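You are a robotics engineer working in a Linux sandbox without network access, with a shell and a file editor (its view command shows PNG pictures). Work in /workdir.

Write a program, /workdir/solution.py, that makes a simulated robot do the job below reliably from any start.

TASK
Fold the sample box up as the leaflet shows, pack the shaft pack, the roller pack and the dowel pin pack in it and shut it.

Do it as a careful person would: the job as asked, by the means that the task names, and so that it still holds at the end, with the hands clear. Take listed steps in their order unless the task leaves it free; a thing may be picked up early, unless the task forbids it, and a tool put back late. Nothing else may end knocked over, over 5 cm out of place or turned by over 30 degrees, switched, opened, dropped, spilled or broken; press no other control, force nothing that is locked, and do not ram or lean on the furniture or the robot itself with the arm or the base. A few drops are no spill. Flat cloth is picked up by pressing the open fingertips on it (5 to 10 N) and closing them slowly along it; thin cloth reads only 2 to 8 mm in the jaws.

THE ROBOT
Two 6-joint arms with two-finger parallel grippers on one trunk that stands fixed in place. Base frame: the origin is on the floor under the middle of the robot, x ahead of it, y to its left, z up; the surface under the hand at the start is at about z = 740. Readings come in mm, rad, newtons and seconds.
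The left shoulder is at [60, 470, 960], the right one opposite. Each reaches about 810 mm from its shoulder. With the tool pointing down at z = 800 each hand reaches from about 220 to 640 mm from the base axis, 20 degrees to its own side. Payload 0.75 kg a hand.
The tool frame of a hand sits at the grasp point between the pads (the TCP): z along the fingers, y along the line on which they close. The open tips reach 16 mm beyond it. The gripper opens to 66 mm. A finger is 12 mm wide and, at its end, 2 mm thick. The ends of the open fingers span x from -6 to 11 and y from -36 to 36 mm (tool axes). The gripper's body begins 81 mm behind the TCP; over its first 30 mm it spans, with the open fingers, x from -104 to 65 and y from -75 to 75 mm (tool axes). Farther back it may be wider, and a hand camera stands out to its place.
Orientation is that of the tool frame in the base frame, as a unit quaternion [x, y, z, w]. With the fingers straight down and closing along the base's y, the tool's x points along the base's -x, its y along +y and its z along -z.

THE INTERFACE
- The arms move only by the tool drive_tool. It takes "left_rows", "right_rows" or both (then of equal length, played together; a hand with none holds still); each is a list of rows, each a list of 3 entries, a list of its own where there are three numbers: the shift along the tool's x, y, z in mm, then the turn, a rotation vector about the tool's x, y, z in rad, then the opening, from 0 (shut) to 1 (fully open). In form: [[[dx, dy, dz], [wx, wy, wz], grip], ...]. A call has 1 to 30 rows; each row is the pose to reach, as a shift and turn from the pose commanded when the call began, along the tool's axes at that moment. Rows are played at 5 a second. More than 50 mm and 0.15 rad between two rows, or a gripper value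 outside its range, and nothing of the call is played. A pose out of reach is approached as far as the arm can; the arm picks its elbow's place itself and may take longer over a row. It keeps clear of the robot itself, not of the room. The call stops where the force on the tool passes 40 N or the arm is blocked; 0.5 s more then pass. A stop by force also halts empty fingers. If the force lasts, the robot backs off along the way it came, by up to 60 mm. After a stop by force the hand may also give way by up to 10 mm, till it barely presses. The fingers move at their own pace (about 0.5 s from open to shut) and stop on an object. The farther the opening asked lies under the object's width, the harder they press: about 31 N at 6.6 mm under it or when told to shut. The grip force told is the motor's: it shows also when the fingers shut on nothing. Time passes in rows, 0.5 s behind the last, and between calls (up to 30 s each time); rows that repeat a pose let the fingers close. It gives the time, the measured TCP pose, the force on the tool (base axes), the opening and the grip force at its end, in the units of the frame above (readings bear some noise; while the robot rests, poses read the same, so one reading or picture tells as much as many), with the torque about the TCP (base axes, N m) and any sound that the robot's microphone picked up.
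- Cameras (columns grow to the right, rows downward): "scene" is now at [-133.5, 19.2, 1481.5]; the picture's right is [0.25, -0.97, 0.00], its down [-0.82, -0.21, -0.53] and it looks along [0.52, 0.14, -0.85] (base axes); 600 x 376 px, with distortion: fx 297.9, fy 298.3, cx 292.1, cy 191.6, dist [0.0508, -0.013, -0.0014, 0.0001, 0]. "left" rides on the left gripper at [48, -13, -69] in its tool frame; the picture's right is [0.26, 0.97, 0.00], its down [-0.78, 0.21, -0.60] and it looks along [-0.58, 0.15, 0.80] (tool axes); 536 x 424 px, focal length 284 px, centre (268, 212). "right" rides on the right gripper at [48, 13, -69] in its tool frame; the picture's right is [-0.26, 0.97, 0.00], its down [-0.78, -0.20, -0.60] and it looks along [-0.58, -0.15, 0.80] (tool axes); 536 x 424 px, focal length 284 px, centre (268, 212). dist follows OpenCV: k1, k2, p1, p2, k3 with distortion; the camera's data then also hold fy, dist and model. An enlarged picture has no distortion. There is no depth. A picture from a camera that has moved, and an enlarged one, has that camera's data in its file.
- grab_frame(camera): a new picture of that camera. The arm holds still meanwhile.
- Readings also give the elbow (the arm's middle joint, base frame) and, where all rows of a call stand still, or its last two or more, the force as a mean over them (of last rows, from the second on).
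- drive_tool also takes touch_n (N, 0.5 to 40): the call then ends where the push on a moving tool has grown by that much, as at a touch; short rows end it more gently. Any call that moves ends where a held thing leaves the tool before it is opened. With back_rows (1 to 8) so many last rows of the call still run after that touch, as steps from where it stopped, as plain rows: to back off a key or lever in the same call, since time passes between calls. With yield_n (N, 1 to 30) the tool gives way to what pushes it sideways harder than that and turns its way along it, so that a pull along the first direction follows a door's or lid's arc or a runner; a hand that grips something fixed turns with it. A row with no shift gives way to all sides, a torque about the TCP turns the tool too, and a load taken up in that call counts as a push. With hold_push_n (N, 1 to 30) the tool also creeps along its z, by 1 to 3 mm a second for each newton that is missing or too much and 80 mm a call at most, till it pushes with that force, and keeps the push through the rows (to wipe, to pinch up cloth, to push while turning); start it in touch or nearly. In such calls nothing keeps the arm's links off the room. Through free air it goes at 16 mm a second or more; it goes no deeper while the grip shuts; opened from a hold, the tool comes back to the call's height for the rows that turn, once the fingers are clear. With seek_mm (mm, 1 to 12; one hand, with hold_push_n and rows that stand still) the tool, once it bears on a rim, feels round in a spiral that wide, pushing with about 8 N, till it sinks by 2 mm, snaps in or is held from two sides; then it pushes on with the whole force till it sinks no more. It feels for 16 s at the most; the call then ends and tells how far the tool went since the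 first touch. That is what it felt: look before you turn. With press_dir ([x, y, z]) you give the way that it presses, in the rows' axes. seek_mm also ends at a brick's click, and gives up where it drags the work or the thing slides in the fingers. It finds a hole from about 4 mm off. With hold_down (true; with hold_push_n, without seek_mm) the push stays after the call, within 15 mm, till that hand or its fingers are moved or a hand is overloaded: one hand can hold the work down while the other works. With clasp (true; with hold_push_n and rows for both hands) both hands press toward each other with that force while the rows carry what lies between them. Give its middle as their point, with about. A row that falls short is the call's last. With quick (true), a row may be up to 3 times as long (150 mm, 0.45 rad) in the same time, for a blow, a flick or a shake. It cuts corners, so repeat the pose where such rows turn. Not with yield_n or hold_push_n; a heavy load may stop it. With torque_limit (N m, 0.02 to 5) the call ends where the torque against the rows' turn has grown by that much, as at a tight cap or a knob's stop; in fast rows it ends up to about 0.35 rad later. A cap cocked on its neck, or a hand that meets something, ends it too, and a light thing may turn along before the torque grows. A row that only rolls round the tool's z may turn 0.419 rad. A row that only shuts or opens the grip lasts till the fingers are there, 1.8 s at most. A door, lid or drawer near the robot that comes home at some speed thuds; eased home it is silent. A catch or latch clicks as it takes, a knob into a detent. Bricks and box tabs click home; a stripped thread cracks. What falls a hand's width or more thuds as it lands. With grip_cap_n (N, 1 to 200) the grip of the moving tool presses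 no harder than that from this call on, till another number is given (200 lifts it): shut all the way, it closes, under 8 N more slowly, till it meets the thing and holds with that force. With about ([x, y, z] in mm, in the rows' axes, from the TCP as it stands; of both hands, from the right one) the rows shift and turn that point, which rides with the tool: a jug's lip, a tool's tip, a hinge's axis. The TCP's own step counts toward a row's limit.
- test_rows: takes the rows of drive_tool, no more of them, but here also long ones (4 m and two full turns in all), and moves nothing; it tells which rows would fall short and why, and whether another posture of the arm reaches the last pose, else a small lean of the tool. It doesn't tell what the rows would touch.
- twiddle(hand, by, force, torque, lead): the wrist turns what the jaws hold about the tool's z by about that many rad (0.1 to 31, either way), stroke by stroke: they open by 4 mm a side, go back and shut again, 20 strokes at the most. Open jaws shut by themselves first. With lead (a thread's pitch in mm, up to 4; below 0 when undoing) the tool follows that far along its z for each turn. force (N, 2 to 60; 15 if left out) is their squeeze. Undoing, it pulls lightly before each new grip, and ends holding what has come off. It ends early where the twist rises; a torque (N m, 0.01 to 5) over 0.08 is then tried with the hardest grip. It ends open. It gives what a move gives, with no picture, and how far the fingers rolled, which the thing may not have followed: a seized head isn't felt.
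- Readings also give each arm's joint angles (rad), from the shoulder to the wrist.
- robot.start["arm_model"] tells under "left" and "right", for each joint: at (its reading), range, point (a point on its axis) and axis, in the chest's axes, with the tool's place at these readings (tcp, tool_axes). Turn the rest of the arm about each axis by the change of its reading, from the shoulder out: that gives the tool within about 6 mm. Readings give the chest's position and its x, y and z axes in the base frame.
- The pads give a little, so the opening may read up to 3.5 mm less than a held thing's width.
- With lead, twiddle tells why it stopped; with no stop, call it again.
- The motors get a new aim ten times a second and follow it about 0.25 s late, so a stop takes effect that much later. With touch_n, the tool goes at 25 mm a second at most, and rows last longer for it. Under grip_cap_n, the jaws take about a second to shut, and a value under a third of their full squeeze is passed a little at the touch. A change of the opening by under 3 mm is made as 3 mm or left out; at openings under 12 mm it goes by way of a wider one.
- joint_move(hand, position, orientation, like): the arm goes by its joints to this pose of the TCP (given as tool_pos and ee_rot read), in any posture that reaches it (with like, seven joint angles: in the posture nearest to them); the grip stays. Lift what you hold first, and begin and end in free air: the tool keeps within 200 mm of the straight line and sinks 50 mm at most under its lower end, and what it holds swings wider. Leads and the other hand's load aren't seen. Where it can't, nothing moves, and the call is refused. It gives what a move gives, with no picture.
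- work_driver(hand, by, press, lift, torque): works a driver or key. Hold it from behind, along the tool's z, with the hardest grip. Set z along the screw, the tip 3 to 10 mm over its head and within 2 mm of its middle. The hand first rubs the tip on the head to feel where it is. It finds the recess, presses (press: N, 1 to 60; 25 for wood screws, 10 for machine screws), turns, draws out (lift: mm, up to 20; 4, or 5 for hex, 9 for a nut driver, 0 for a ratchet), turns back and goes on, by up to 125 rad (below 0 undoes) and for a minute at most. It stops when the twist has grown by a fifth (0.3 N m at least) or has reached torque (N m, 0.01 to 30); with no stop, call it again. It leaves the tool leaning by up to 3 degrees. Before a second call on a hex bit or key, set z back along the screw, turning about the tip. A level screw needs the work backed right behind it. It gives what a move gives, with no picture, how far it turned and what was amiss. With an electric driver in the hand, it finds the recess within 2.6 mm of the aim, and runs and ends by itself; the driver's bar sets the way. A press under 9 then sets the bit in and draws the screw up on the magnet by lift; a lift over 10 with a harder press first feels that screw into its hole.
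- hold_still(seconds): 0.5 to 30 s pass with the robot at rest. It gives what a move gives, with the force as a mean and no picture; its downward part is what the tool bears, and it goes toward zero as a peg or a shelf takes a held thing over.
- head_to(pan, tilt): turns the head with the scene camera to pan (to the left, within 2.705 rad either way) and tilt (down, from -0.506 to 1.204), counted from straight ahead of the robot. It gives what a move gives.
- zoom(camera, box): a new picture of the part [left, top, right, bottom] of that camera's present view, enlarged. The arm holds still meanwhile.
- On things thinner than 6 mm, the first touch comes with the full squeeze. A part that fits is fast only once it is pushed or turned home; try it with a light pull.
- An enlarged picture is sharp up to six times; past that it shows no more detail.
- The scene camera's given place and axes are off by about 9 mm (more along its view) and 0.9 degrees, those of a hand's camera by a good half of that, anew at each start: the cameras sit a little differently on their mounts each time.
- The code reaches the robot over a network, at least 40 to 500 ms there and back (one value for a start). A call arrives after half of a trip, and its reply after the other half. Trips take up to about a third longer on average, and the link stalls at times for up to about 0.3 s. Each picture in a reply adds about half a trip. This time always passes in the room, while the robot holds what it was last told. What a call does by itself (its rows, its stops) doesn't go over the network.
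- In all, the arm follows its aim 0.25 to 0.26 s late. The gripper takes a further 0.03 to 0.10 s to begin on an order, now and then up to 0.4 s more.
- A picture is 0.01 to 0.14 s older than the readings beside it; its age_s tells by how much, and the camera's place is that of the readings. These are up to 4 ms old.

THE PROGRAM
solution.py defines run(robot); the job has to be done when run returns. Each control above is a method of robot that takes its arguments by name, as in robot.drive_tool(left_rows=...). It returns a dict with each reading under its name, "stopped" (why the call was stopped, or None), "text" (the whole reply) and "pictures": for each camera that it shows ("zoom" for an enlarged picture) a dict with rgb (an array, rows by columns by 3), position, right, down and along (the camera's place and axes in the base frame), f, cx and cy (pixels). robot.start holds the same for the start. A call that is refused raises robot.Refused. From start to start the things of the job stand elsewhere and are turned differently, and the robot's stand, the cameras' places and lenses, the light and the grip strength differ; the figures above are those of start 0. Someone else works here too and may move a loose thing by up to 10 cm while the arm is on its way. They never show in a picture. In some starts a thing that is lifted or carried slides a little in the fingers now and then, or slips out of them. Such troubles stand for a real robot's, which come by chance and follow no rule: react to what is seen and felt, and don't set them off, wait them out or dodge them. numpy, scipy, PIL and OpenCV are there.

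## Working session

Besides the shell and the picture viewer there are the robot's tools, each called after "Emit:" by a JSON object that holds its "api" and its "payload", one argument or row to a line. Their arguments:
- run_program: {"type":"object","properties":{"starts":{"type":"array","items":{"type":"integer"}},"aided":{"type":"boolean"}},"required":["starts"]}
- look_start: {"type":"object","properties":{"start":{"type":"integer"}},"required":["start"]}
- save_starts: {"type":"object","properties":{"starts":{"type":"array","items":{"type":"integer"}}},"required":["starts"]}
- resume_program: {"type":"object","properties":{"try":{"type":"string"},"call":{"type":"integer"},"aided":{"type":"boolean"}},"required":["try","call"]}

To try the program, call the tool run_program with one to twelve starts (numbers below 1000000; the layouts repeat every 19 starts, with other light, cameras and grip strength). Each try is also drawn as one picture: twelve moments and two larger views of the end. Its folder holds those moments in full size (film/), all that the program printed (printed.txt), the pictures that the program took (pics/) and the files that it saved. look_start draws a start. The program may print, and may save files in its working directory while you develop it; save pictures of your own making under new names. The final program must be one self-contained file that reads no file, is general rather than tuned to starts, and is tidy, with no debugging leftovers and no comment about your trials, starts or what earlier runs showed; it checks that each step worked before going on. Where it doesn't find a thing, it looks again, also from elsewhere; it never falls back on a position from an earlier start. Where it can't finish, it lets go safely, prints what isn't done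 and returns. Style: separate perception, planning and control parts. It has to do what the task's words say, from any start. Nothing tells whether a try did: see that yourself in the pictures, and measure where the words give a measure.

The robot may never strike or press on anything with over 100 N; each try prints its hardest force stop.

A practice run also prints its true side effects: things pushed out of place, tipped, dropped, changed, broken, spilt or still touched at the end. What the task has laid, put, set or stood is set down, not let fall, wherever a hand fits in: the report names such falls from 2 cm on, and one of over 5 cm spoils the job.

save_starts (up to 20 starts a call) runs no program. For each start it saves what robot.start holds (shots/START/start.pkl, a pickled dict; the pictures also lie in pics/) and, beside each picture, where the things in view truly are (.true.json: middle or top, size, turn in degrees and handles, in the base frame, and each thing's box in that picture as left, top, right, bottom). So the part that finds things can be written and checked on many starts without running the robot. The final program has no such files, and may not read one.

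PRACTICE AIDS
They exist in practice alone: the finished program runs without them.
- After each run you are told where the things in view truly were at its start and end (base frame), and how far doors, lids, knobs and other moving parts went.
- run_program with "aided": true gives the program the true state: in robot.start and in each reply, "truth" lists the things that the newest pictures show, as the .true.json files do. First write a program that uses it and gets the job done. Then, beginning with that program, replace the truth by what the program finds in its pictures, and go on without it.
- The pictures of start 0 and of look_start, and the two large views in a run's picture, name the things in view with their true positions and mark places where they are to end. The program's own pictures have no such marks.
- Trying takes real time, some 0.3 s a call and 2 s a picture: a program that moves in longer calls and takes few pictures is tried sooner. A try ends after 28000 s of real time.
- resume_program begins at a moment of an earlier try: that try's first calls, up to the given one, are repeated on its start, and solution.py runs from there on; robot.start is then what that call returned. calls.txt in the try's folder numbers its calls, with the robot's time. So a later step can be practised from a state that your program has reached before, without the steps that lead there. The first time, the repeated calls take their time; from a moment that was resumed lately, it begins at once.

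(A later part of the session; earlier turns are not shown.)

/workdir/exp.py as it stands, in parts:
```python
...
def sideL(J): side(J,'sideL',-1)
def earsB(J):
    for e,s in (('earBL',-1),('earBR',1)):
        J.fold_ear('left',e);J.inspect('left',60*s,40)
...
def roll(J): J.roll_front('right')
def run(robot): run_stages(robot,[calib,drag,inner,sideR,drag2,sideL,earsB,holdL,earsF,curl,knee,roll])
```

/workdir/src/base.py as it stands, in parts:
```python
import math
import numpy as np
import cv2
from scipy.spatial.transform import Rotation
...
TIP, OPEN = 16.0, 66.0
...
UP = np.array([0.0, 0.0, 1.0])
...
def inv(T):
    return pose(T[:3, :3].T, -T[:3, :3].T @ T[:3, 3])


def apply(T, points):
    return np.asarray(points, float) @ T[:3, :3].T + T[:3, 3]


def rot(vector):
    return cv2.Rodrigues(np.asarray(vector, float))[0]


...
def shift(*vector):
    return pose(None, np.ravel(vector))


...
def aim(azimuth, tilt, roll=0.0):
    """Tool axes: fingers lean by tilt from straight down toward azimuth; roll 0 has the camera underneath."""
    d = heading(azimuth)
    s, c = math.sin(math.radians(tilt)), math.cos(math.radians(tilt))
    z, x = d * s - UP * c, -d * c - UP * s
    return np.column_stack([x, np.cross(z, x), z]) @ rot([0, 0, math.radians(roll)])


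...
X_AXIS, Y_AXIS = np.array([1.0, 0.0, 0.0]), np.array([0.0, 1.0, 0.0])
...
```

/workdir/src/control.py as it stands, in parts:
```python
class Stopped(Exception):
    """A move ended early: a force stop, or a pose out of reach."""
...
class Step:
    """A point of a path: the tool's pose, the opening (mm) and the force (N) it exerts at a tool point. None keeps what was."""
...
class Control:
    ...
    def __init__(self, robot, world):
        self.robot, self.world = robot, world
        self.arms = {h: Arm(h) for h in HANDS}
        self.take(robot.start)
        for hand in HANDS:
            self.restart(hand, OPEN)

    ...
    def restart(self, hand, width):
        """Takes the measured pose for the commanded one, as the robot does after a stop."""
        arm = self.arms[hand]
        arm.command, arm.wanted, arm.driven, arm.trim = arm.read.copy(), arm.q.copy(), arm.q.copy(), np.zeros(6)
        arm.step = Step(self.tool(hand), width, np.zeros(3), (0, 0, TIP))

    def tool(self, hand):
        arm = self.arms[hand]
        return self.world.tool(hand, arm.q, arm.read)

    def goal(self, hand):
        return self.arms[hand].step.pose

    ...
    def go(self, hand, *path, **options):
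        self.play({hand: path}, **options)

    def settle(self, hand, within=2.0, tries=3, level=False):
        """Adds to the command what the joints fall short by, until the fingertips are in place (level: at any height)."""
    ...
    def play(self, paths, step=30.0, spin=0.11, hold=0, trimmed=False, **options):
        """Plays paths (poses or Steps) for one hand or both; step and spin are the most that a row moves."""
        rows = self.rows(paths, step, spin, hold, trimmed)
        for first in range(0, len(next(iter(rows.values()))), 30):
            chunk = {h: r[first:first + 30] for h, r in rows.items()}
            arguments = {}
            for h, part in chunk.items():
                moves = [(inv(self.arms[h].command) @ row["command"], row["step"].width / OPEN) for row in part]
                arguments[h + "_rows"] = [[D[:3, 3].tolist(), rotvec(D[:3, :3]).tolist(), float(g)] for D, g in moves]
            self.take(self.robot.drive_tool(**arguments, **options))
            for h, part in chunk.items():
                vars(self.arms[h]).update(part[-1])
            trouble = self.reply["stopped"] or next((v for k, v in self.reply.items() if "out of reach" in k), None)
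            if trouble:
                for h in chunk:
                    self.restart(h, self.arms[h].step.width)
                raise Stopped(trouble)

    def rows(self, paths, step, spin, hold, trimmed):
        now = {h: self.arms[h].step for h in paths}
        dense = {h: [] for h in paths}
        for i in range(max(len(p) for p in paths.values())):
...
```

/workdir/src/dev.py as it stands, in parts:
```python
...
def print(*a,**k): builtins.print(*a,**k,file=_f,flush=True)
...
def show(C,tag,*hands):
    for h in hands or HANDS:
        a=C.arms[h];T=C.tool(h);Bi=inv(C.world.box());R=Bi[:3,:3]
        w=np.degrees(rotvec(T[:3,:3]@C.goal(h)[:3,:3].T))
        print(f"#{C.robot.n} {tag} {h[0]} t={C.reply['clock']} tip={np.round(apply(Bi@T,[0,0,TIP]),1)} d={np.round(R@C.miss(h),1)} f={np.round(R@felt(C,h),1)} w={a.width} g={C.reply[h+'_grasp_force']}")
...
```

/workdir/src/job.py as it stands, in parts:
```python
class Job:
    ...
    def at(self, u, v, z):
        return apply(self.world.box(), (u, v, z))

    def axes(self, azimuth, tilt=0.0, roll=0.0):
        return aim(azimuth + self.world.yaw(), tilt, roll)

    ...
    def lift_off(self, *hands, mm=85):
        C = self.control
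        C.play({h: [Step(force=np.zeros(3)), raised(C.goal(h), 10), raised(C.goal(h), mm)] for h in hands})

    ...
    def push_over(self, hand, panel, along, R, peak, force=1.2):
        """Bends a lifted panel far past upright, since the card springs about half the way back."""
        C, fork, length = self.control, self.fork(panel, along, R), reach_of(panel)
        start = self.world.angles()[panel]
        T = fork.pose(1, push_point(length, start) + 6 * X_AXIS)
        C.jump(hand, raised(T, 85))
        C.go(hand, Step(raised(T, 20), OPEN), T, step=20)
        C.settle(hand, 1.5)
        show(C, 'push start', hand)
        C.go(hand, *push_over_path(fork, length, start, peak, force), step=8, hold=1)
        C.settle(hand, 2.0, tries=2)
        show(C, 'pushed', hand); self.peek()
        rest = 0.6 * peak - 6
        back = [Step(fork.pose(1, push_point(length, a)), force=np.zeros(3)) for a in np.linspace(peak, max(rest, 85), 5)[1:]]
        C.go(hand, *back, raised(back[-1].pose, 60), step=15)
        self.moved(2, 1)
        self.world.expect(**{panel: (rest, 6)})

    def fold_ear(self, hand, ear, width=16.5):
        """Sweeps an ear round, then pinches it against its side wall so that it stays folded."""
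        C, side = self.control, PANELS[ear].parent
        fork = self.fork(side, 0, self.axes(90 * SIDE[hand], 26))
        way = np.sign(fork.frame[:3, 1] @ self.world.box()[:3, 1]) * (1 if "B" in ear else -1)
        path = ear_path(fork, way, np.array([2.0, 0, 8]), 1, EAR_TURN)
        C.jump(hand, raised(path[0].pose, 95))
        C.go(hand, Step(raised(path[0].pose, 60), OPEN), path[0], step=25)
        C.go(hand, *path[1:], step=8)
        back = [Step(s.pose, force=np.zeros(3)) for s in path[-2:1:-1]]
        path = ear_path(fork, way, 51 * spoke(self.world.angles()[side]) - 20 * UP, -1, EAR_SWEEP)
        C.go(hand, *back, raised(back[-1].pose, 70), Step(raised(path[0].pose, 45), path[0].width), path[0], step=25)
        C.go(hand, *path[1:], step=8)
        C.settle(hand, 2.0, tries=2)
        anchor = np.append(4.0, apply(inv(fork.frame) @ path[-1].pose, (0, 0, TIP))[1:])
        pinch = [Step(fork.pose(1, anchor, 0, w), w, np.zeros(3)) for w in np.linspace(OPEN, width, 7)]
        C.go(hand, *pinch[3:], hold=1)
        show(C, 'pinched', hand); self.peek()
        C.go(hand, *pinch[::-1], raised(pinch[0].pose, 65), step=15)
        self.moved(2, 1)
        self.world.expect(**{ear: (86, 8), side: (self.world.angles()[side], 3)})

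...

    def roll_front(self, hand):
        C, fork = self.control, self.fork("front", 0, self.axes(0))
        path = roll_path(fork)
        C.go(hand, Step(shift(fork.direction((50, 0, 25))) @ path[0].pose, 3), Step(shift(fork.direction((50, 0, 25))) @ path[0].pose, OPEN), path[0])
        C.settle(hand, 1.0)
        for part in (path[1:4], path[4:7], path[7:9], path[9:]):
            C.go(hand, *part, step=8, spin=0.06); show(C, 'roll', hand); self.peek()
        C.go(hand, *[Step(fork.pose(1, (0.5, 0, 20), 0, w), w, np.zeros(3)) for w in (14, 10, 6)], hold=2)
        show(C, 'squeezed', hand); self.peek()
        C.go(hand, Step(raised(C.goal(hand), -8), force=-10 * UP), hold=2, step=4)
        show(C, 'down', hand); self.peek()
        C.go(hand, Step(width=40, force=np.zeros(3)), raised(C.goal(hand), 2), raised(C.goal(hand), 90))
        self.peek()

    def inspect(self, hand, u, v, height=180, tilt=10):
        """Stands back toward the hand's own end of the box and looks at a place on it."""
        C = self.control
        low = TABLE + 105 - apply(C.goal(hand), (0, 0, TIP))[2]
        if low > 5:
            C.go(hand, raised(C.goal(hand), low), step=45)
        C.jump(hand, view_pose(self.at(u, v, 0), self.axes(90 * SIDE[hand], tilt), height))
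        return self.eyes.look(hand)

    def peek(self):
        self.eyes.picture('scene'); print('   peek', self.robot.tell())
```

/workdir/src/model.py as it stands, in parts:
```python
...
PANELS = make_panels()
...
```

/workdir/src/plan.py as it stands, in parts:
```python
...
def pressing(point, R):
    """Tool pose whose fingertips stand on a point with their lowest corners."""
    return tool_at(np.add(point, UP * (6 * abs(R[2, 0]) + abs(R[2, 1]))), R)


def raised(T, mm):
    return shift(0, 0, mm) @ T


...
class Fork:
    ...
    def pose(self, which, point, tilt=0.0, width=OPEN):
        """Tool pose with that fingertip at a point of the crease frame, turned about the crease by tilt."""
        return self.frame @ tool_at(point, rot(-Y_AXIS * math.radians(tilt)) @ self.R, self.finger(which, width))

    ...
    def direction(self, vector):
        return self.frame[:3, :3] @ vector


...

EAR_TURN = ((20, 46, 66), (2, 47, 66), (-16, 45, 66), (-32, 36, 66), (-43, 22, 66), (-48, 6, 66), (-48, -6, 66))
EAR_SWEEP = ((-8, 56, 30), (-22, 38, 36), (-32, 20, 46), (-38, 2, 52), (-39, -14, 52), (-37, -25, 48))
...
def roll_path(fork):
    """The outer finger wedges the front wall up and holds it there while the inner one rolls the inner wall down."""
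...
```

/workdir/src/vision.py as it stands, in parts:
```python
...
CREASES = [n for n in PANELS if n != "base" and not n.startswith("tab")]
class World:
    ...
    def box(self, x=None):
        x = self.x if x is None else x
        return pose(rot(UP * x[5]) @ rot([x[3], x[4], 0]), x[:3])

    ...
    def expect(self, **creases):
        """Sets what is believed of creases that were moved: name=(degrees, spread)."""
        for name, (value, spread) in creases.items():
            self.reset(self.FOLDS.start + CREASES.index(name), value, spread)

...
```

View /workdir/runs/034_start10/film.png

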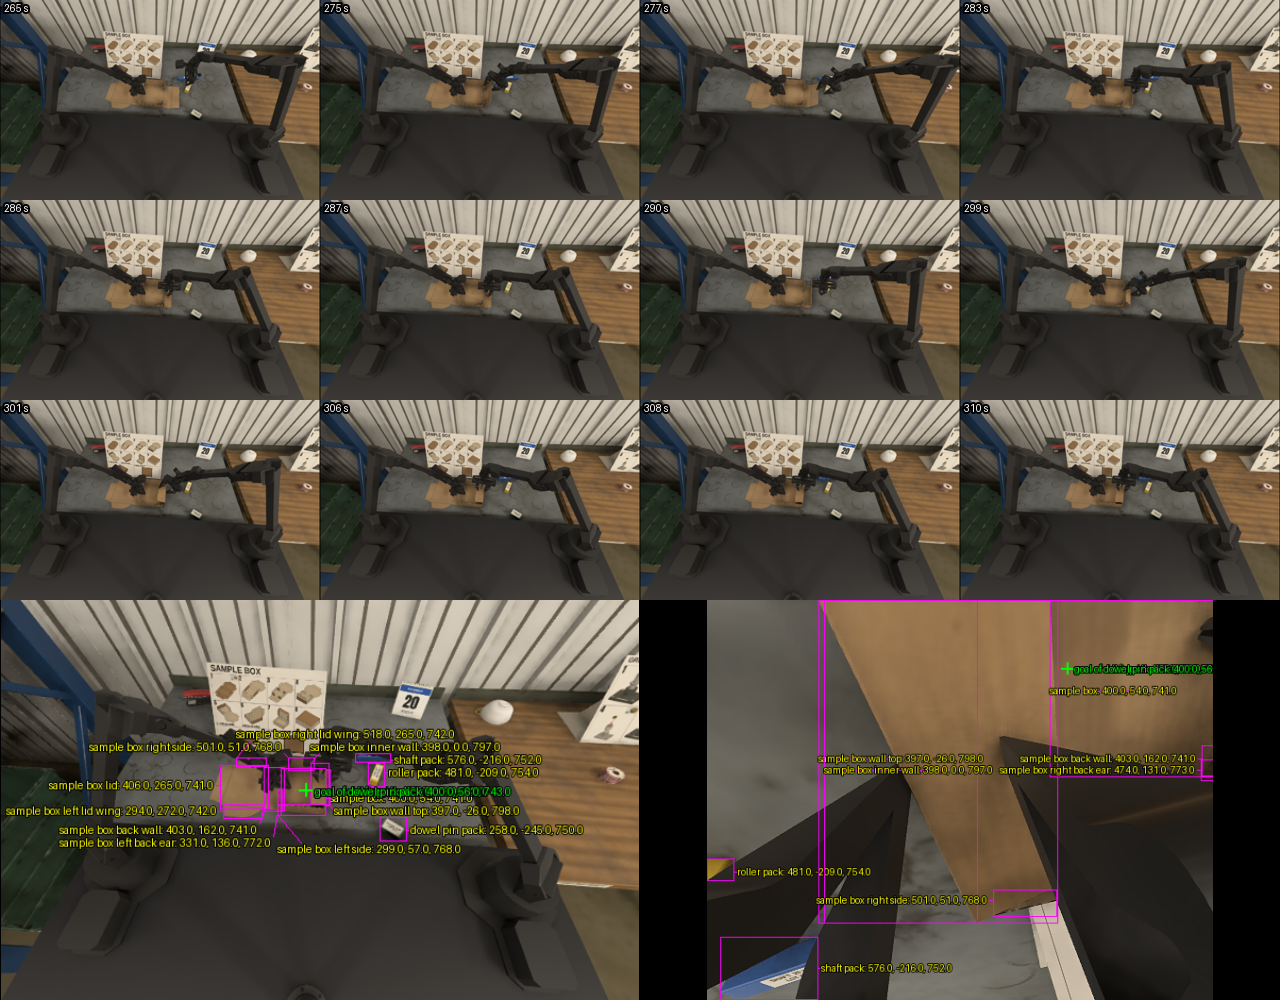

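```bash
cd /workdir && grep -h "peek\|pushed\|side" runs/021*/log.txt | cut -c1-200 | head -40; echo ----; grep -h "peek" runs/026*/log.txt | cut -c1-200 | head -30; echo ---; cat runs/029*/log.txt | cut -c1-220
```

```text
  #44  left s=0.81 n=157 z=2 [333.7  64.1] 8.4 back=1 sideR=51 earFR=1 | T [335.0, 67.0, 741.0] 9.0 0 sideR=52
  #48  left s=0.77 n=135 z=0 [333.9  64.3] 8.3 back=1 sideR=51 earFR=1 | T [335.0, 67.0, 741.0] 9.0 0 sideR=52
[335.0, 67.0, 741.0] 9.0 0 sideR=93
[335.0, 67.0, 741.0] 9.0 0 sideR=98
  #60  left s=0.79 n=69 z=0 [333.9  64.4] 8.3 back=1 sideR=52 earFR=1 | T [335.0, 67.0, 741.0] 9.0 0 sideR=54
[335.0, 67.0, 741.0] 9.0 0 sideR=111
[335.0, 67.0, 741.0] 9.0 0 sideR=126
  #68  left s=0.64 n=58 z=0 [334.1  64.5] 8.2 back=1 sideR=66 | T [335.0, 67.0, 741.0] 9.0 0 sideR=68
[335.0, 67.0, 741.0] 9.0 0 sideR=136 earBR=-2 earFR=-2
[335.0, 67.0, 741.0] 9.0 0 sideR=147 earBR=-28 earFR=-28
  #77  left s=0.60 n=41 z=1 [334.6  64.7] 8.0 back=1 sideR=82 | T [335.0, 67.0, 741.0] 9.0 0 sideR=83 earBR=-10 earFR=-10
[335.0, 67.0, 741.0] 9.0 0 sideR=145 earBR=-24 earFR=-24
[335.0, 67.0, 741.0] 9.0 0 earBR=-78 sideR=161 earFR=-78
  #86  left s=0.46 n=22 z=0 [334.4  64.9] 8.0 back=1 sideR=88~2 | T [334.0, 67.0, 741.0] 9.0 0 sideR=92 earBR=-39 earFR=-39
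[334.0, 67.0, 741.0] 9.0 0 earBR=-70 sideR=158 earFR=-70
  File "solution.py", line 1033, in sides
----
---
  lift inner [-9.51 -1.6   1.5 ] 59.7
  lifted 53.4
  #49  right s=0.72 n=145 z=0 [335.9  52.9] -1.2 inner=7 | T [339.0, 56.0, 742.0] -1.0 0 inner=9
== checkpoint inner call 49 t=67.7
  lift sideR [-11.56   1.13   1.5 ] 65.5
  lifted 58.6
  #62  left s=0.83 n=127 z=3 [334.6  54.5] -0.3 inner=8 sideR=16 | T [336.0, 58.0, 742.0] 0.0 0 inner=9 sideR=17
#65 press r t=94.0 tip=[ -0.7 -60.4   8.4] d=[-0.7 -0.4  1.6] a=[-0. -0. -0.] F=[-2. -0. 23.] f=[  0.6   0.9 -18.6] w=66.1 g=0.0
  #66  left s=0.82 n=109 z=0 [334.7  54.7] -0.4 inner=8 sideR=16 | T [336.0, 58.0, 741.0] 0.0 0 inner=9 sideR=17
#71 push start l t=100.5 tip=[116.7  50.7   5. ] d=[-3.1  1.4 -1.3] a=[0.3 0.2 0.1] F=[ 1.  0. 12.] f=[ 2.8 -2.3 -2.3] w=66.1 g=0.0
#74 pushed l t=108.0 tip=[32.3 51.6 29.7] d=[ 0.2  2.3 -0.1] a=[ 0.3 -0.1 -0.3] F=[-1.  5. 12.] f=[-1.4 -1.4 -6.4] w=66.1 g=0.0
   peek [336.0, 58.0, 741.0] 0.0 0 earBR=-16 sideR=142 earFR=-16 inner=9
  #78  left s=0.69 n=79 z=3 [335.2  57.1] -0.9 inner=8 sideR=75 | T [336.0, 58.0, 741.0] 0.0 0 inner=9 earBR=-2 earFR=-2 sideR=77
== checkpoint sideR call 78 t=111.7
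#81 press l t=116.3 tip=[ -1.6 191.5   2.6] d=[-1.6  1.5 -0.4] a=[0.2 0.  0.1] F=[ 2. -1. 11.] f=[-0.5  0.4 -2. ] w=65.5 g=0.2
#82 dragged l t=119.6 tip=[ 76.9 179.1   3.2] d=[-0.2  5.   0.2] a=[0.5 0.1 0.7] F=[-7.  5.  9.] f=[ 2.  -1.6 -5.2] w=65.5 g=0.1
#82 dragged r t=119.6 tip=[ 78.9 -75.5   7.9] d=[-2.1  2.9  1.1] a=[ 0.   1.1 -0.9] F=[-7. -3.  9.] f=[ 1.9  0.1 -6. ] w=66.1 g=0.0
#86 drag end l t=123.8 tip=[ 77.9 178.1   3. ] d=[-0.5  1.1  0. ] a=[0.5 0.2 0.5] F=[ 4. -3.  9.] f=[ 2.8 -1.8 -9.6] w=65.8 g=0.1
#86 drag end r t=123.8 tip=[ 79.4 -76.2   7.9] d=[0.  0.3 1.1] a=[ 0.3  1.3 -1.2] F=[ 2. -1. 10.] f=[ 0.6  0.9 -8. ] w=66.1 g=0.1
  #89  right s=0.71 n=137 z=8 [395.   45.4] -2.5 inner=8 sideR=75 | T [397.0, 52.0, 742.0] -2.0 0 inner=9 earBR=-2 earFR=-2
  #91  left s=0.78 n=162 z=12 [395.7  47. ] -2.6 inner=8 sideR=75 | T [397.0, 52.0, 742.0] -2.0 0 earBR=-2 inner=9 earFR=-2 sideR=77
== checkpoint drag2 call 91 t=128.6
  lift sideL [-8.61 -1.26  1.5 ] 62.3
  lifted 56.8
  #103  left s=0.76 n=152 z=1 [395.2  48.5] -2.6 inner=8 sideR=75 sideL=16 | T [397.0, 53.0, 742.0] -2.0 0 inner=9 sideL=17 earFR=-2 earBR=-2
#106 press r t=152.8 tip=[ -1.3 -60.1   8.2] d=[-1.3 -0.1  1.3] a=[ 0.1 -0.1  0.1] F=[-0. -0. 25.] f=[  0.   -0.1 -18.3] w=66.1 g=0.1
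  #107  left s=0.76 n=122 z=0 [395.3  48.6] -2.6 inner=8 sideR=75 sideL=16 | T [397.0, 53.0, 741.0] -2.0 0 inner=9 earFR=-2 sideR=77 sideL=17
#109 push start l t=155.9 tip=[-121.    49.5    6.6] d=[-1.1  0.2  0.3] a=[ 0.1 -0.1 -0.4] F=[ 1. -1.  3.] f=[ 1.  -1.1 -1.6] w=66.1 g=0.0
#111 pushed l t=161.1 tip=[-33.1  49.2  30.8] d=[-1.  -0.1  1. ] a=[-0.   0.1  0. ] F=[-9.  8. 11.] f=[ 3.4 -2.6 -5.8] w=66.1 g=0.1
   peek [398.0, 53.0, 741.0] -2.0 0 sideL=140 earBL=-10 earFL=-10 inner=9 earFR=-2 sideR=77 earBR=-2
  #115  left s=0.73 n=112 z=2 [395.2  49.3] -2.5 inner=8 sideR=75 sideL=72 | T [398.0, 53.0, 741.0] -2.0 0 inner=9 earFR=-2 sideL=74 sideR=77
== checkpoint sideL call 115 t=164.9
```

```bash
cd /workdir
python3 - <<'E'
import re
p='/workdir/src/plan.py';s=open(p).read()
s=s.replace("EAR_TURN = ((20, 46, 66), (2, 47, 66)","EAR_TURN = ((43, 36, 66), (24, 45, 66), (2, 47, 66)")
open(p,'w').write(s)
p='/workdir/src/job.py';s=open(p).read()
s=s.replace("back = [Step(s.pose, force=np.zeros(3)) for s in path[-2:1:-1]]","back = [Step(s.pose, force=np.zeros(3)) for s in path[-2:2:-1]]")
s=s.replace("rest = 0.6 * peak - 6","rest = 0.69 * peak - 19")
s=s.replace("""        self.world.expect(**{panel: (rest, 6)})
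""","""        self.world.expect(**{panel: (rest, 4)})
        self.world.expect(**{ear: (-25, 10) for ear in CREASES if PANELS[ear].parent == panel})
""")
open(p,'w').write(s)
p='/workdir/exp.py';s=open(p).read()
s=s.replace("def earsB(J):","""def more(J):
    for p,s in (('sideL',-1),('sideR',1)):
        J.push_over('left',p,55,J.axes(-90,18),156);J.inspect('left',90*s,20)
def earsB(J):""").replace("sideL,earsB","sideL,more,earsB")
open(p,'w').write(s)
E
./mk exp.py && ./dr 10 | tail -40; ./mk exp.py 29 sideL
```

```text
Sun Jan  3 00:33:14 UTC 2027
== checkpoint calib call 0 t=0.0
== checkpoint drag call 0 t=0.0
== checkpoint inner call 0 t=0.0
== checkpoint sideR call 0 t=0.0
== checkpoint drag2 call 0 t=0.0
== checkpoint sideL call 0 t=0.0
== checkpoint more call 0 t=0.0
== checkpoint earsB call 0 t=0.0
== checkpoint holdL call 0 t=0.0
== checkpoint earsF call 0 t=0.0
== checkpoint curl call 0 t=0.0
== checkpoint knee call 0 t=0.0
== checkpoint roll call 0 t=0.0
sim s 374
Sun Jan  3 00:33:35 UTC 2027
resume runs/029_start10 call 115
```

Emit:
{"api": "resume_program", "payload": {
  "try": "runs/029_start10",
  "call": 115,
  "aided": true
}}

```text
start 10: the program ran to its end; ended at 337 s after 103 calls; force stops 0; side effects: samples is still touched; samples front is still touched; samples inner is still touched; picture: runs/035_start10/film.png
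truly, at the start (base frame, mm): sample box middle [347.0, 102.0, 741.0], turned -10.0 degrees; shaft pack middle [576.0, -216.0, 752.0], turned 97.0 degrees; sample box inside top [348.0, 104.0, 743.0], turned -10.0 degrees; roller pack middle [481.0, -209.0, 754.0], turned 160.0 degrees; dowel pin pack middle [258.0, -245.0, 750.0], turned -124.0 degrees; sample box back wall middle [366.0, 209.0, 741.0], turned to -0.0 degrees (shut 90.0, open 0.0); sample box left side middle [226.0, 124.0, 741.0], turned to 0.0 degrees (shut 90.0, open 0.0); sample box front wall middle [328.0, -4.0, 741.0], turned to -0.0 degrees (shut 90.0, open 0.0); sample box right side middle [469.0, 81.0, 741.0], turned to 0.0 degrees (shut 90.0, open 0.0); sample box left back ear middle [245.0, 229.0, 741.0], turned to 0.0 degrees (shut 90.0, open 0.0); sample box wall top middle [323.0, -34.0, 741.0], turned to -0.0 degrees (shut 90.0, open 0.0); sample box left front ear middle [207.0, 18.0, 741.0], turned to -0.0 degrees (shut 90.0, open 0.0); sample box right back ear middle [487.0, 187.0, 741.0], turned to 0.0 degrees (shut 90.0, open 0.0); sample box inner wall middle [318.0, -63.0, 741.0], turned to -0.0 degrees (shut 90.0, open 0.0); sample box right front ear middle [450.0, -25.0, 741.0], turned to -0.0 degrees (shut 90.0, open 0.0); sample box lid middle [384.0, 310.0, 741.0], turned to 0.0 degrees (shut 90.0, open 0.0)
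truly, at the end (base frame, mm): sample box middle [399.0, 53.0, 741.0], turned -2.0 degrees; shaft pack middle [576.0, -216.0, 752.0], turned 97.0 degrees; sample box inside top [399.0, 55.0, 743.0], turned -2.0 degrees; roller pack middle [481.0, -209.0, 754.0], turned 160.0 degrees; dowel pin pack middle [258.0, -245.0, 750.0], turned -124.0 degrees; sample box inner wall middle [397.0, -10.0, 784.0], turned to 120.2 degrees (shut 90.0, open 0.0); sample box wall top middle [396.0, -31.0, 798.0], turned to 12.7 degrees (shut 90.0, open 0.0); sample box front wall middle [396.0, -30.0, 768.0], turned to 86.7 degrees (shut 90.0, open 0.0); sample box back wall middle [403.0, 161.0, 742.0], turned to 0.0 degrees (shut 90.0, open 0.0); sample box right front ear middle [465.0, -28.0, 769.0], turned to 89.3 degrees (shut 90.0, open 0.0); sample box left back ear middle [334.0, 135.0, 769.0], turned to 88.0 degrees (shut 90.0, open 0.0); sample box right back ear middle [470.0, 131.0, 769.0], turned to 85.0 degrees (shut 90.0, open 0.0); sample box left side middle [302.0, 56.0, 768.0], turned to 87.9 degrees (shut 90.0, open 0.0); sample box right side middle [497.0, 50.0, 768.0], turned to 87.9 degrees (shut 90.0, open 0.0); sample box lid middle [407.0, 264.0, 742.0], turned to -0.0 degrees (shut 90.0, open 0.0); sample box left lid wing middle [294.0, 271.0, 742.0], turned to 0.0 degrees (shut 90.0, open 0.0)
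truly, parts that move: sample box back wall turns from 90 (shut) to 0 (open) degrees: -0 at the start, -0 to -0 on the way, 0 at the end; sample box left side turns from 90 (shut) to 0 (open) degrees: 0 at the start, 0 to 159.2 on the way, 87.9 at the end; sample box front wall turns from 90 (shut) to 0 (open) degrees: -0 at the start, -0 to 86.7 on the way, 86.7 at the end; sample box right side turns from 90 (shut) to 0 (open) degrees: 0 at the start, 0 to 148.1 on the way, 87.9 at the end; sample box left back ear turns from 90 (shut) to 0 (open) degrees: 0 at the start, -72.2 to 162.3 on the way, 88 at the end; sample box wall top turns from 90 (shut) to 0 (open) degrees: -0 at the start, -0 to 24.8 on the way, 12.7 at the end; sample box left front ear turns from 90 (shut) to 0 (open) degrees: -0 at the start, -72.2 to 165.4 on the way, 88.7 at the end; sample box right back ear turns from 90 (shut) to 0 (open) degrees: 0 at the start, -31.1 to 159.8 on the way, 85 at the end
```

```bash
cd /workdir && cut -c1-250 runs/035_start10/log.txt
```

```text
#120 push start l t=171.3 tip=[-85.4  48.3  41.7] d=[ 0.6 -1.   0.4] f=[ 0.2 -0.3 -1. ] w=66.1 g=0.1
#123 pushed l t=176.5 tip=[-23.8  51.3  19.4] d=[ 2.8  2.  -2. ] f=[  3.8  -5.4 -10. ] w=66.1 g=0.1
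   peek [398.0, 52.0, 741.0] -2.0 0 earBL=-72 sideL=159 earFL=-72 inner=9 earFR=-2 sideR=77 earBR=-2
  #127  left s=0.77 n=112 z=4 [396.1  48.2] -2.6 inner=8 sideR=75 sideL=85 earBL=-36 earFL=-35 | T [398.0, 52.0, 741.0] -2.0 0 inner=9 earBL=-35 earFR=-2 earFL=-35 sideL=88 sideR=77
#130 push start l t=185.4 tip=[83.3 49.1 40.7] d=[-0.4 -0.2 -1.4] f=[-0.6  0.4  1.6] w=66.1 g=0.1
#133 pushed l t=190.6 tip=[31.4 50.5 25.8] d=[4.7 1.2 4.4] f=[-6.   1.8 -9.8] w=66.1 g=0.1
   peek [398.0, 52.0, 741.0] -2.0 0 earBR=-31 sideR=148 earFR=-31 inner=9 earFL=-35 sideL=88 earBL=-35
  #137  left s=0.72 n=89 z=5 [396.1  48.3] -2.9 inner=8 sideR=81 earBR=-15 earFR=-25~9 sideL=85 earBL=-36 earFL=-35 | T [398.0, 52.0, 741.0] -2.0 0 inner=9 earBR=-15 earFR=-15 earFL=-35 sideL=88 sideR=84
== checkpoint more call 137 t=194.2
#143 pinched l t=211.8 tip=[-93.1  44.5  36.2] d=[-0.9  1.7 -1.3] f=[-1.4  1.8  3.9] w=14.8 g=0.6
   peek [398.0, 53.0, 741.0] -2.0 0 earBL=162 sideL=87 inner=9 earFR=-15 earFL=-35 sideR=84
  #147  left s=0.68 n=129 z=3 [395.8  48. ] -2.7 inner=8 sideR=81 earBR=-15 earFR=-14 sideL=85 earBL=90~2 earFL=-35 | T [398.0, 53.0, 741.0] -2.0 0 inner=9 earFR=-15 earFL=-35 sideL=86 sideR=84 earBL=88
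#155 pinched l t=235.3 tip=[92.4 46.5 36.8] d=[ 0.1  3.8 -0.4] f=[ 0.  -0.7  0.6] w=16.5 g=0.3
   peek [398.0, 53.0, 741.0] -2.0 0 earBR=160 sideR=87 inner=9 earFR=-15 earFL=-35 sideL=86 earBL=88
  #159  left s=0.63 n=80 z=0 [396.1  48.1] -2.6 inner=8 sideR=82 earBR=85~4 earFR=-14 sideL=85 earBL=90~2 earFL=-35 | T [398.0, 53.0, 741.0] -2.0 0 inner=9 earFR=-15 earFL=-35 sideL=86 sideR=84 earBR=85
== checkpoint earsB call 159 t=240.0
  #163  right s=0.63 n=140 z=5 [395.7  48.1] -2.7 inner=8 sideR=82 earBR=79~3 earFR=-14 sideL=85 earBL=90~2 earFL=-35 | T [398.0, 53.0, 742.0] -2.0 0 earBR=85 inner=9 earBL=88 sideR=84
#166 press l t=250.8 tip=[ 0.7 52.4  8.9] d=[0.7 0.4 2.2] f=[ -1.8   1.6 -17.9] w=1.4 g=0.2
  #167  right s=0.61 n=124 z=2 [395.4  47.9] -2.6 inner=8 sideR=82 earBR=76~3 earFR=-14 sideL=85 earBL=90~2 earFL=-35 | T [398.0, 52.0, 741.0] -2.0 0 earBL=88 earBR=85 sideL=86 sideR=84 inner=9
== checkpoint holdL call 167 t=250.8
#174 pinched r t=269.5 tip=[-93.8 -44.7  36.1] d=[-1.5 -1.9 -1.5] f=[0.1 0.2 1.1] w=13.9 g=2.5
   peek [399.0, 53.0, 741.0] -2.0 0 earFL=159 sideL=84 earBL=88 earBR=85 sideR=84 inner=9
  #178  right s=0.56 n=130 z=2 [395.3  48.3] -2.2 inner=8 sideR=82 earBR=75~3 earFR=-14 sideL=83 earBL=90~2 earFL=89 | T [399.0, 53.0, 741.0] -2.0 0 earBL=88 earBR=85 sideL=86 sideR=84 inner=9 earFL=89
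#184 pinched r t=291.3 tip=[ 93.1 -45.   35.8] d=[ 0.9 -2.3 -1.4] f=[-0.3 -0.1  1.8] w=16.5 g=0.2
   peek [398.0, 52.0, 741.0] -2.0 0 earFR=159 sideR=86 earBL=88 earBR=85 sideL=86 inner=9 earFL=89
  #188  right s=0.51 n=99 z=1 [395.8  48.2] -2.7 inner=8 sideR=83 earBR=75~3 earFR=87~5 sideL=83 earBL=90~2 earFL=89 | T [398.0, 52.0, 741.0] -2.0 0 earBL=88 earBR=85 sideL=86 sideR=85 inner=9 earFR=84
== checkpoint earsF call 188 t=296.1
#194 curl r t=307.3 tip=[  1.  -95.8  95.8] d=[ 1.  -2.7 -0.3] f=[ 2.5  4.7 -1.7] w=66.1 g=0.1
   peek [398.0, 53.0, 741.0] -2.0 0 inner=18 top=7 earBL=88 earBR=85 front=52 earFR=84 sideL=86 sideR=85
   peek [398.0, 53.0, 741.0] -2.0 0 inner=11 earBL=88 earBR=85 top=1 sideL=86 sideR=85 front=23 earFR=84
== checkpoint curl call 197 t=309.9
#199 knee r t=313.6 tip=[  -3.  -180.6   47.5] d=[-3.  -3.2 -0.3] f=[ 2.6  4.1 -1.7] w=2.9 g=0.0
   peek [398.0, 53.0, 741.0] -2.0 0 inner=12 top=2 earBL=88 earBR=85 front=24 sideL=86 sideR=85 earFR=84
#201 knee r t=315.6 tip=[  -0.3 -147.9   44. ] d=[-0.3 -1.2  4.4] f=[ 2.1  3.8 -4.4] w=3.2 g=0.0
   peek [399.0, 53.0, 741.0] -2.0 0 inner=81 top=9 earBL=88 earBR=85 earFR=84 sideL=86 sideR=85
#203 knee r t=318.1 tip=[   0.7 -108.2   10.4] d=[ 0.7 -0.4  3.1] f=[ 1.2  2.3 -4.7] w=3.2 g=0.1
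   peek [399.0, 53.0, 741.0] -2.0 0 inner=155 top=16 earBL=88 earBR=85 earFR=84 sideL=86 sideR=85
#205 knee r t=319.7 tip=[   0.3 -108.     6.5] d=[ 0.3 -0.2 -0.7] f=[-3.5 -4.8 -1.1] w=5.2 g=2.9
   peek [399.0, 53.0, 741.0] -2.0 0 inner=155 top=25 earBL=88 earBR=85 earFR=84 sideL=86 sideR=85
   peek [399.0, 53.0, 741.0] -2.0 0 inner=86 earBL=88 earBR=85 top=9 front=8 sideL=86 sideR=85 earFR=84
== checkpoint knee call 208 t=322.6
#212 roll r t=330.4 tip=[ -2.1 -96.4  53.3] d=[-2.1 -2.  -5.6] f=[-1.9 -2.3  6.4] w=66.1 g=0.1
   peek [399.0, 53.0, 741.0] -2.0 0 inner=86 top=9 front=36 earBL=88 earBR=85 earFR=84 sideL=86 sideR=85
#214 roll r t=332.8 tip=[  1.4 -64.1  66.9] d=[ 1.4 -4.2  0.4] f=[ 0.8  2.9 -1.6] w=66.1 g=0.1
   peek [399.0, 53.0, 741.0] -2.0 0 inner=86 top=9 front=78 earBL=88 earBR=85 earFR=88 sideL=86 sideR=84
#216 roll r t=334.9 tip=[  4.3 -65.5  37.5] d=[ 4.3 -1.6  4. ] f=[-0.9  0.  -2.8] w=40.9 g=1.0
   peek [399.0, 53.0, 741.0] -2.0 0 inner=108 top=11 front=82 earFR=89 earBL=88 earBR=85 sideL=86 sideR=86
   EXTRA 218 ['stopped in row 3 (right hand): the held thing left the tool; the commanded pose is now the measured one']
Traceback (most recent call last):
  File "solution.py", line 1083, in run_stages
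    f(J); checkpoint(J,f.__name__)
    ~^^^
  File "solution.py", line 1150, in roll
    def roll(J): J.roll_front('right')
                 ~~~~~~~~~~~~^^^^^^^^^
  File "solution.py", line 991, in roll_front
    C.go(hand, *part, step=8, spin=0.06); show(C, 'roll', hand); self.peek()
    ~~~~^^^^^^^^^^^^^^^^^^^^^^^^^^^^^^^^
  File "solution.py", line 584, in go
    self.play({hand: path}, **options)
    ~~~~~~~~~^^^^^^^^^^^^^^^^^^^^^^^^^
  File "solution.py", line 1045, in g
    fn(self,*a,**k)
    ~~^^^^^^^^^^^^^
  File "solution.py", line 617, in play
    raise Stopped(trouble)
<run_path>.Stopped: stopped in row 3 (right hand): the held thing left the tool; the commanded pose is now the measured one

#218 fail l t=336.8 tip=[ 1.3 52.9  9.2] d=[1.5 1.1 2.5] f=[ -2.4   2.1 -19.1] w=1.4 g=0.1
#218 fail r t=336.8 tip=[  2.2 -65.3  30.9] d=[0. 0. 0.] f=[ 0.6  0.7 -5.3] w=34.5 g=1.0
```

```bash
cd /workdir && python3 - <<'E'
p='/workdir/src/control.py';s=open(p).read()
s=s.replace("""            if trouble:
                for h in chunk:
                    self.restart(h, self.arms[h].step.width)
                raise Stopped(trouble)
""","""            if trouble:
                for h in chunk:
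                    self.restart(h, self.arms[h].step.width)
                if "left the tool" not in trouble or self.carrying:
                    raise Stopped(trouble)
                done = min(first + int(re.search(r"row (\\d+)", trouble).group(1)), len(rows[h]) - 1)
                return self.play({h: [row["step"] for row in r[done:]] for h, r in rows.items()}, step, spin, **options)
""")
s=s.replace("""        self.robot, self.world = robot, world
        self.arms""","""        self.robot, self.world, self.carrying = robot, world, False
        self.arms""")
open(p,'w').write(s)
p='/workdir/src/base.py';s=open(p).read()
s=s.replace("import math\n","import math\nimport re\n")
open(p,'w').write(s)
E
./mk exp.py 35 knee
```

```text
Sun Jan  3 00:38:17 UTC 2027
resume runs/035_start10 call 208
```

Emit:
{"api": "resume_program", "payload": {
  "try": "runs/035_start10",
  "call": 208,
  "aided": true
}}

```text
start 10: the program ran to its end; ended at 346 s after 18 calls; force stops 0; side effects: samples is still touched; picture: runs/036_start10/film.png
truly, at the start (base frame, mm): sample box middle [347.0, 102.0, 741.0], turned -10.0 degrees; shaft pack middle [576.0, -216.0, 752.0], turned 97.0 degrees; sample box inside top [348.0, 104.0, 743.0], turned -10.0 degrees; roller pack middle [481.0, -209.0, 754.0], turned 160.0 degrees; dowel pin pack middle [258.0, -245.0, 750.0], turned -124.0 degrees; sample box back wall middle [366.0, 209.0, 741.0], turned to -0.0 degrees (shut 90.0, open 0.0); sample box left side middle [226.0, 124.0, 741.0], turned to 0.0 degrees (shut 90.0, open 0.0); sample box front wall middle [328.0, -4.0, 741.0], turned to -0.0 degrees (shut 90.0, open 0.0); sample box right side middle [469.0, 81.0, 741.0], turned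 to 0.0 degrees (shut 90.0, open 0.0); sample box left back ear middle [245.0, 229.0, 741.0], turned to 0.0 degrees (shut 90.0, open 0.0); sample box wall top middle [323.0, -34.0, 741.0], turned to -0.0 degrees (shut 90.0, open 0.0); sample box left front ear middle [207.0, 18.0, 741.0], turned to -0.0 degrees (shut 90.0, open 0.0); sample box right back ear middle [487.0, 187.0, 741.0], turned to 0.0 degrees (shut 90.0, open 0.0); sample box inner wall middle [318.0, -63.0, 741.0], turned to -0.0 degrees (shut 90.0, open 0.0); sample box right front ear middle [450.0, -25.0, 741.0], turned to -0.0 degrees (shut 90.0, open 0.0); sample box lid middle [384.0, 310.0, 741.0], turned to 0.0 degrees (shut 90.0, open 0.0)
truly, at the end (base frame, mm): sample box middle [398.0, 52.0, 741.0], turned -2.0 degrees; shaft pack middle [576.0, -216.0, 752.0], turned 97.0 degrees; sample box inside top [398.0, 54.0, 743.0], turned -2.0 degrees; roller pack middle [481.0, -209.0, 754.0], turned 160.0 degrees; dowel pin pack middle [258.0, -245.0, 750.0], turned -124.0 degrees; sample box back wall middle [403.0, 161.0, 742.0], turned to 0.0 degrees (shut 90.0, open 0.0); sample box inner wall middle [394.0, -39.0, 797.0], turned to 86.8 degrees (shut 90.0, open 0.0); sample box left back ear middle [334.0, 134.0, 769.0], turned to 88.0 degrees (shut 90.0, open 0.0); sample box right back ear middle [471.0, 130.0, 771.0], turned to 85.0 degrees (shut 90.0, open 0.0); sample box wall top middle [393.0, -63.0, 786.0], turned to 25.0 degrees (shut 90.0, open 0.0); sample box front wall middle [394.0, -46.0, 762.0], turned to 51.2 degrees (shut 90.0, open 0.0); sample box right front ear middle [465.0, -32.0, 771.0], turned to 84.2 degrees (shut 90.0, open 0.0); sample box left front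 ear middle [327.0, -24.0, 769.0], turned to 88.7 degrees (shut 90.0, open 0.0); sample box left side middle [301.0, 56.0, 768.0], turned to 88.5 degrees (shut 90.0, open 0.0); sample box right side middle [497.0, 48.0, 768.0], turned to 84.8 degrees (shut 90.0, open 0.0); sample box lid middle [407.0, 264.0, 742.0], turned to -0.0 degrees (shut 90.0, open 0.0)
truly, parts that move: sample box back wall turns from 90 (shut) to 0 (open) degrees: -0 at the start, -0 to -0 on the way, 0 at the end; sample box left side turns from 90 (shut) to 0 (open) degrees: 0 at the start, 0 to 159.2 on the way, 88.5 at the end; sample box front wall turns from 90 (shut) to 0 (open) degrees: -0 at the start, -0 to 90.5 on the way, 51.2 at the end; sample box right side turns from 90 (shut) to 0 (open) degrees: 0 at the start, 0 to 148.1 on the way, 84.8 at the end; sample box left back ear turns from 90 (shut) to 0 (open) degrees: 0 at the start, -72.2 to 162.3 on the way, 88 at the end; sample box wall top turns from 90 (shut) to 0 (open) degrees: -0 at the start, -0 to 57.6 on the way, 25 at the end; sample box left front ear turns from 90 (shut) to 0 (open) degrees: -0 at the start, -72.2 to 165.4 on the way, 88.7 at the end; sample box right back ear turns from 90 (shut) to 0 (open) degrees: 0 at the start, -31.1 to 159.8 on the way, 85 at the end
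```

```bash
cd /workdir && cut -c1-250 runs/036_start10/log.txt; python3 - <<'E'
import json,glob
fs=sorted(glob.glob('/workdir/runs/036_start10/pics/*'));print(fs)
E
```

```text
#213 roll r t=331.5 tip=[ -2.6 -96.6  54. ] d=[-2.6 -2.2 -4.9] f=[1.4 2.3 2.5] w=66.1 g=0.0
   peek [399.0, 53.0, 741.0] -2.0 0 inner=86 top=9 front=37 earBL=88 earBR=85 earFL=89 earFR=84 sideL=86 sideR=85
#215 roll r t=333.9 tip=[  2.  -63.   65.7] d=[ 2.  -3.  -0.8] f=[-0.3  1.2  0. ] w=66.1 g=0.1
   peek [399.0, 53.0, 741.0] -2.0 0 inner=86 top=9 front=80 earBL=88 earBR=85 earFR=88 earFL=89 sideL=86 sideR=84
#217 roll r t=336.6 tip=[  2.  -64.7  35.8] d=[ 2.  -0.8  2.2] f=[ 0.1  0.8 -2.9] w=43.5 g=0.2
   peek [399.0, 53.0, 741.0] -2.0 0 inner=109 top=11 front=83 earFR=89 earBL=88 earBR=85 earFL=89 sideL=86 sideR=86
#219 roll r t=339.6 tip=[  1.7 -70.4  27.1] d=[1.7 4.9 7.4] f=[-3.1 -4.9 -1.3] w=17.7 g=8.7
   peek [399.0, 53.0, 741.0] -2.0 0 inner=128 top=31 front=90 earFR=90 earFL=90 earBL=88 earBR=85 sideL=88 sideR=88
#221 squeezed r t=341.6 tip=[  0.5 -73.4  26.6] d=[0.5 5.6 5.1] f=[-1.5 -2.9 -2. ] w=12.5 g=16.5
   peek [398.0, 52.0, 741.0] -2.0 0 inner=126 top=45 front=90 earFR=90 earFL=90 earBL=88 earBR=85 sideL=88 sideR=88
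#223 down r t=343.3 tip=[ -0.1 -75.4  15.1] d=[-0.1  3.6  1.6] f=[-2.5 -4.  -7.9] w=9.3 g=10.3
   peek [398.0, 52.0, 741.0] -2.0 0 inner=122 front=90 top=58 earFL=90 earFR=90 earBL=88 earBR=85 sideL=88 sideR=88
   peek [398.0, 52.0, 741.0] -2.0 0 inner=87 earBL=88 earBR=85 top=25 front=51 earFR=84 earFL=89 sideL=88 sideR=85
== checkpoint roll call 226 t=345.5
['/workdir/runs/036_start10/pics/250_scene.json', '/workdir/runs/036_start10/pics/250_scene.png', '/workdir/runs/036_start10/pics/256_scene.json', '/workdir/runs/036_start10/pics/256_scene.png', '/workdir/runs/036_start10/pics/258_scene.json', '/workdir/runs/036_start10/pics/258_scene.png', '/workdir/runs/036_start10/pics/260_scene.json', '/workdir/runs/036_start10/pics/260_scene.png', '/workdir/runs/036_start10/pics/262_scene.json', '/workdir/runs/036_start10/pics/262_scene.png', '/workdir/runs/036_start10/pics/264_scene.json', '/workdir/runs/036_start10/pics/264_scene.png', '/workdir/runs/036_start10/pics/266_scene.json', '/workdir/runs/036_start10/pics/266_scene.png', '/workdir/runs/036_start10/pics/268_scene.json', '/workdir/runs/036_start10/pics/268_scene.png']
```

```bash
cd /workdir
python3 - <<'E'
p='/workdir/src/job.py';s=open(p).read()
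a=s.index("    def roll_front(self, hand):");b=s.index("    def inspect(")
s=s[:a]+'''    def roll_front(self, hand):
        C, fork = self.control, self.fork("front", 30, self.axes(0))
        path = roll_path(fork)
        C.go(hand, Step(shift(fork.direction((50, 0, 25))) @ path[0].pose, 3), Step(shift(fork.direction((50, 0, 25))) @ path[0].pose, OPEN), path[0])
        C.settle(hand, 1.0)
        for part in (path[1:7], path[7:]):
            C.go(hand, *part, step=8, spin=0.06); show(C, 'roll', hand); self.peek()
        C.go(hand, *[Step(fork.pose(1, (0.5, 0, z), 0, w), w, np.zeros(3)) for w, z in ((14, 20), (10, 17), (6, 14), (4, 12))], hold=2)
        show(C, 'squeezed', hand); self.peek()
        C.go(hand, Step(width=7.5), hold=2)
        show(C, 'eased', hand); self.peek()

    def seat_front(self, holder, presser):
        C = self.control
        self.lift_off(presser)
        wall = apply(inv(self.world.box()) @ C.tool(holder), (0, 0, TIP))
        T = pressing(self.at(-74, wall[1] + 1.5, 59), self.world.box()[:3, :3] @ rot(-Y_AXIS * math.radians(12)) @ aim(-90, 0))
        show(C, 'free', holder); self.peek()
        C.go(presser, Step(raised(T, 40), 0), raised(T, 8))
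        C.settle(presser, 1.0, level=True)
        C.go(presser, T, Step(raised(T, -3), force=-12 * UP), step=4, hold=1)
        show(C, 'press'); self.peek()
        C.go(presser, Step(force=-24 * UP), hold=1)
        show(C, 'press'); self.peek()
        C.go(holder, Step(width=24), hold=1)
        show(C, 'opened'); self.peek()
        self.lift_off(presser, mm=40)
        self.peek()
        self.inspect(presser, 0, -40)
        C.go(holder, raised(C.goal(holder), 90))
        self.peek()

'''+s[b:]
open(p,'w').write(s)
p='/workdir/exp.py';s=open(p).read()
s=s.replace("def run(robot)","def seat(J): J.seat_front('right','left')\ndef run(robot)").replace("knee,roll]","knee,roll,seat]")
open(p,'w').write(s)
E
./mk exp.py && ./dr 10 | tail -12; ./mk exp.py 35 knee
```

```text
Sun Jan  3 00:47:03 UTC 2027
== checkpoint knee call 0 t=0.0
== checkpoint roll call 0 t=0.0
seat_front:1007 go left {'hands': 3, 'arms': -25}
seat_front:1009 go left {'fing-earFL': 3, 'hands': 16, 'arms': 0}
seat_front:1011 go left {'fing-earFL': 3, 'hands': 16, 'arms': 6}
seat_front:1013 go right {'hands': 16, 'arms': 6}
lift_off:878 go left {'fing-earFL': 3, 'hands': 16, 'arms': -24}
inspect:1026 go left {'hands': 16, 'arms': -27}
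inspect:1027 jump left {'hands': 1, 'arms': -29}
seat_front:1018 go right {'hands': 3}
== checkpoint seat call 0 t=0.0
sim s 388
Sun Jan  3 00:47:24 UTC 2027
resume runs/035_start10 call 208
```

```bash
cd /workdir && grep -n "def seat_front" -A 22 src/job.py && ls runs | tail -3
```

```text
152:    def seat_front(self, holder, presser):
153-        C = self.control
154-        self.lift_off(presser)
155-        wall = apply(inv(self.world.box()) @ C.tool(holder), (0, 0, TIP))
156-        T = pressing(self.at(-74, wall[1] + 1.5, 59), self.world.box()[:3, :3] @ rot(-Y_AXIS * math.radians(12)) @ aim(-90, 0))
157-        show(C, 'free', holder); self.peek()
158-        C.go(presser, Step(raised(T, 40), 0), raised(T, 8))
159-        C.settle(presser, 1.0, level=True)
160-        C.go(presser, T, Step(raised(T, -3), force=-12 * UP), step=4, hold=1)
161-        show(C, 'press'); self.peek()
162-        C.go(presser, Step(force=-24 * UP), hold=1)
163-        show(C, 'press'); self.peek()
164-        C.go(holder, Step(width=24), hold=1)
165-        show(C, 'opened'); self.peek()
166-        self.lift_off(presser, mm=40)
167-        self.peek()
168-        self.inspect(presser, 0, -40)
169-        C.go(holder, raised(C.goal(holder), 90))
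170-        self.peek()
171-
172-    def inspect(self, hand, u, v, height=180, tilt=10):
173-        """Stands back toward the hand's own end of the box and looks at a place on it."""
174-        C = self.control
034_start10
035_start10
036_start10
```

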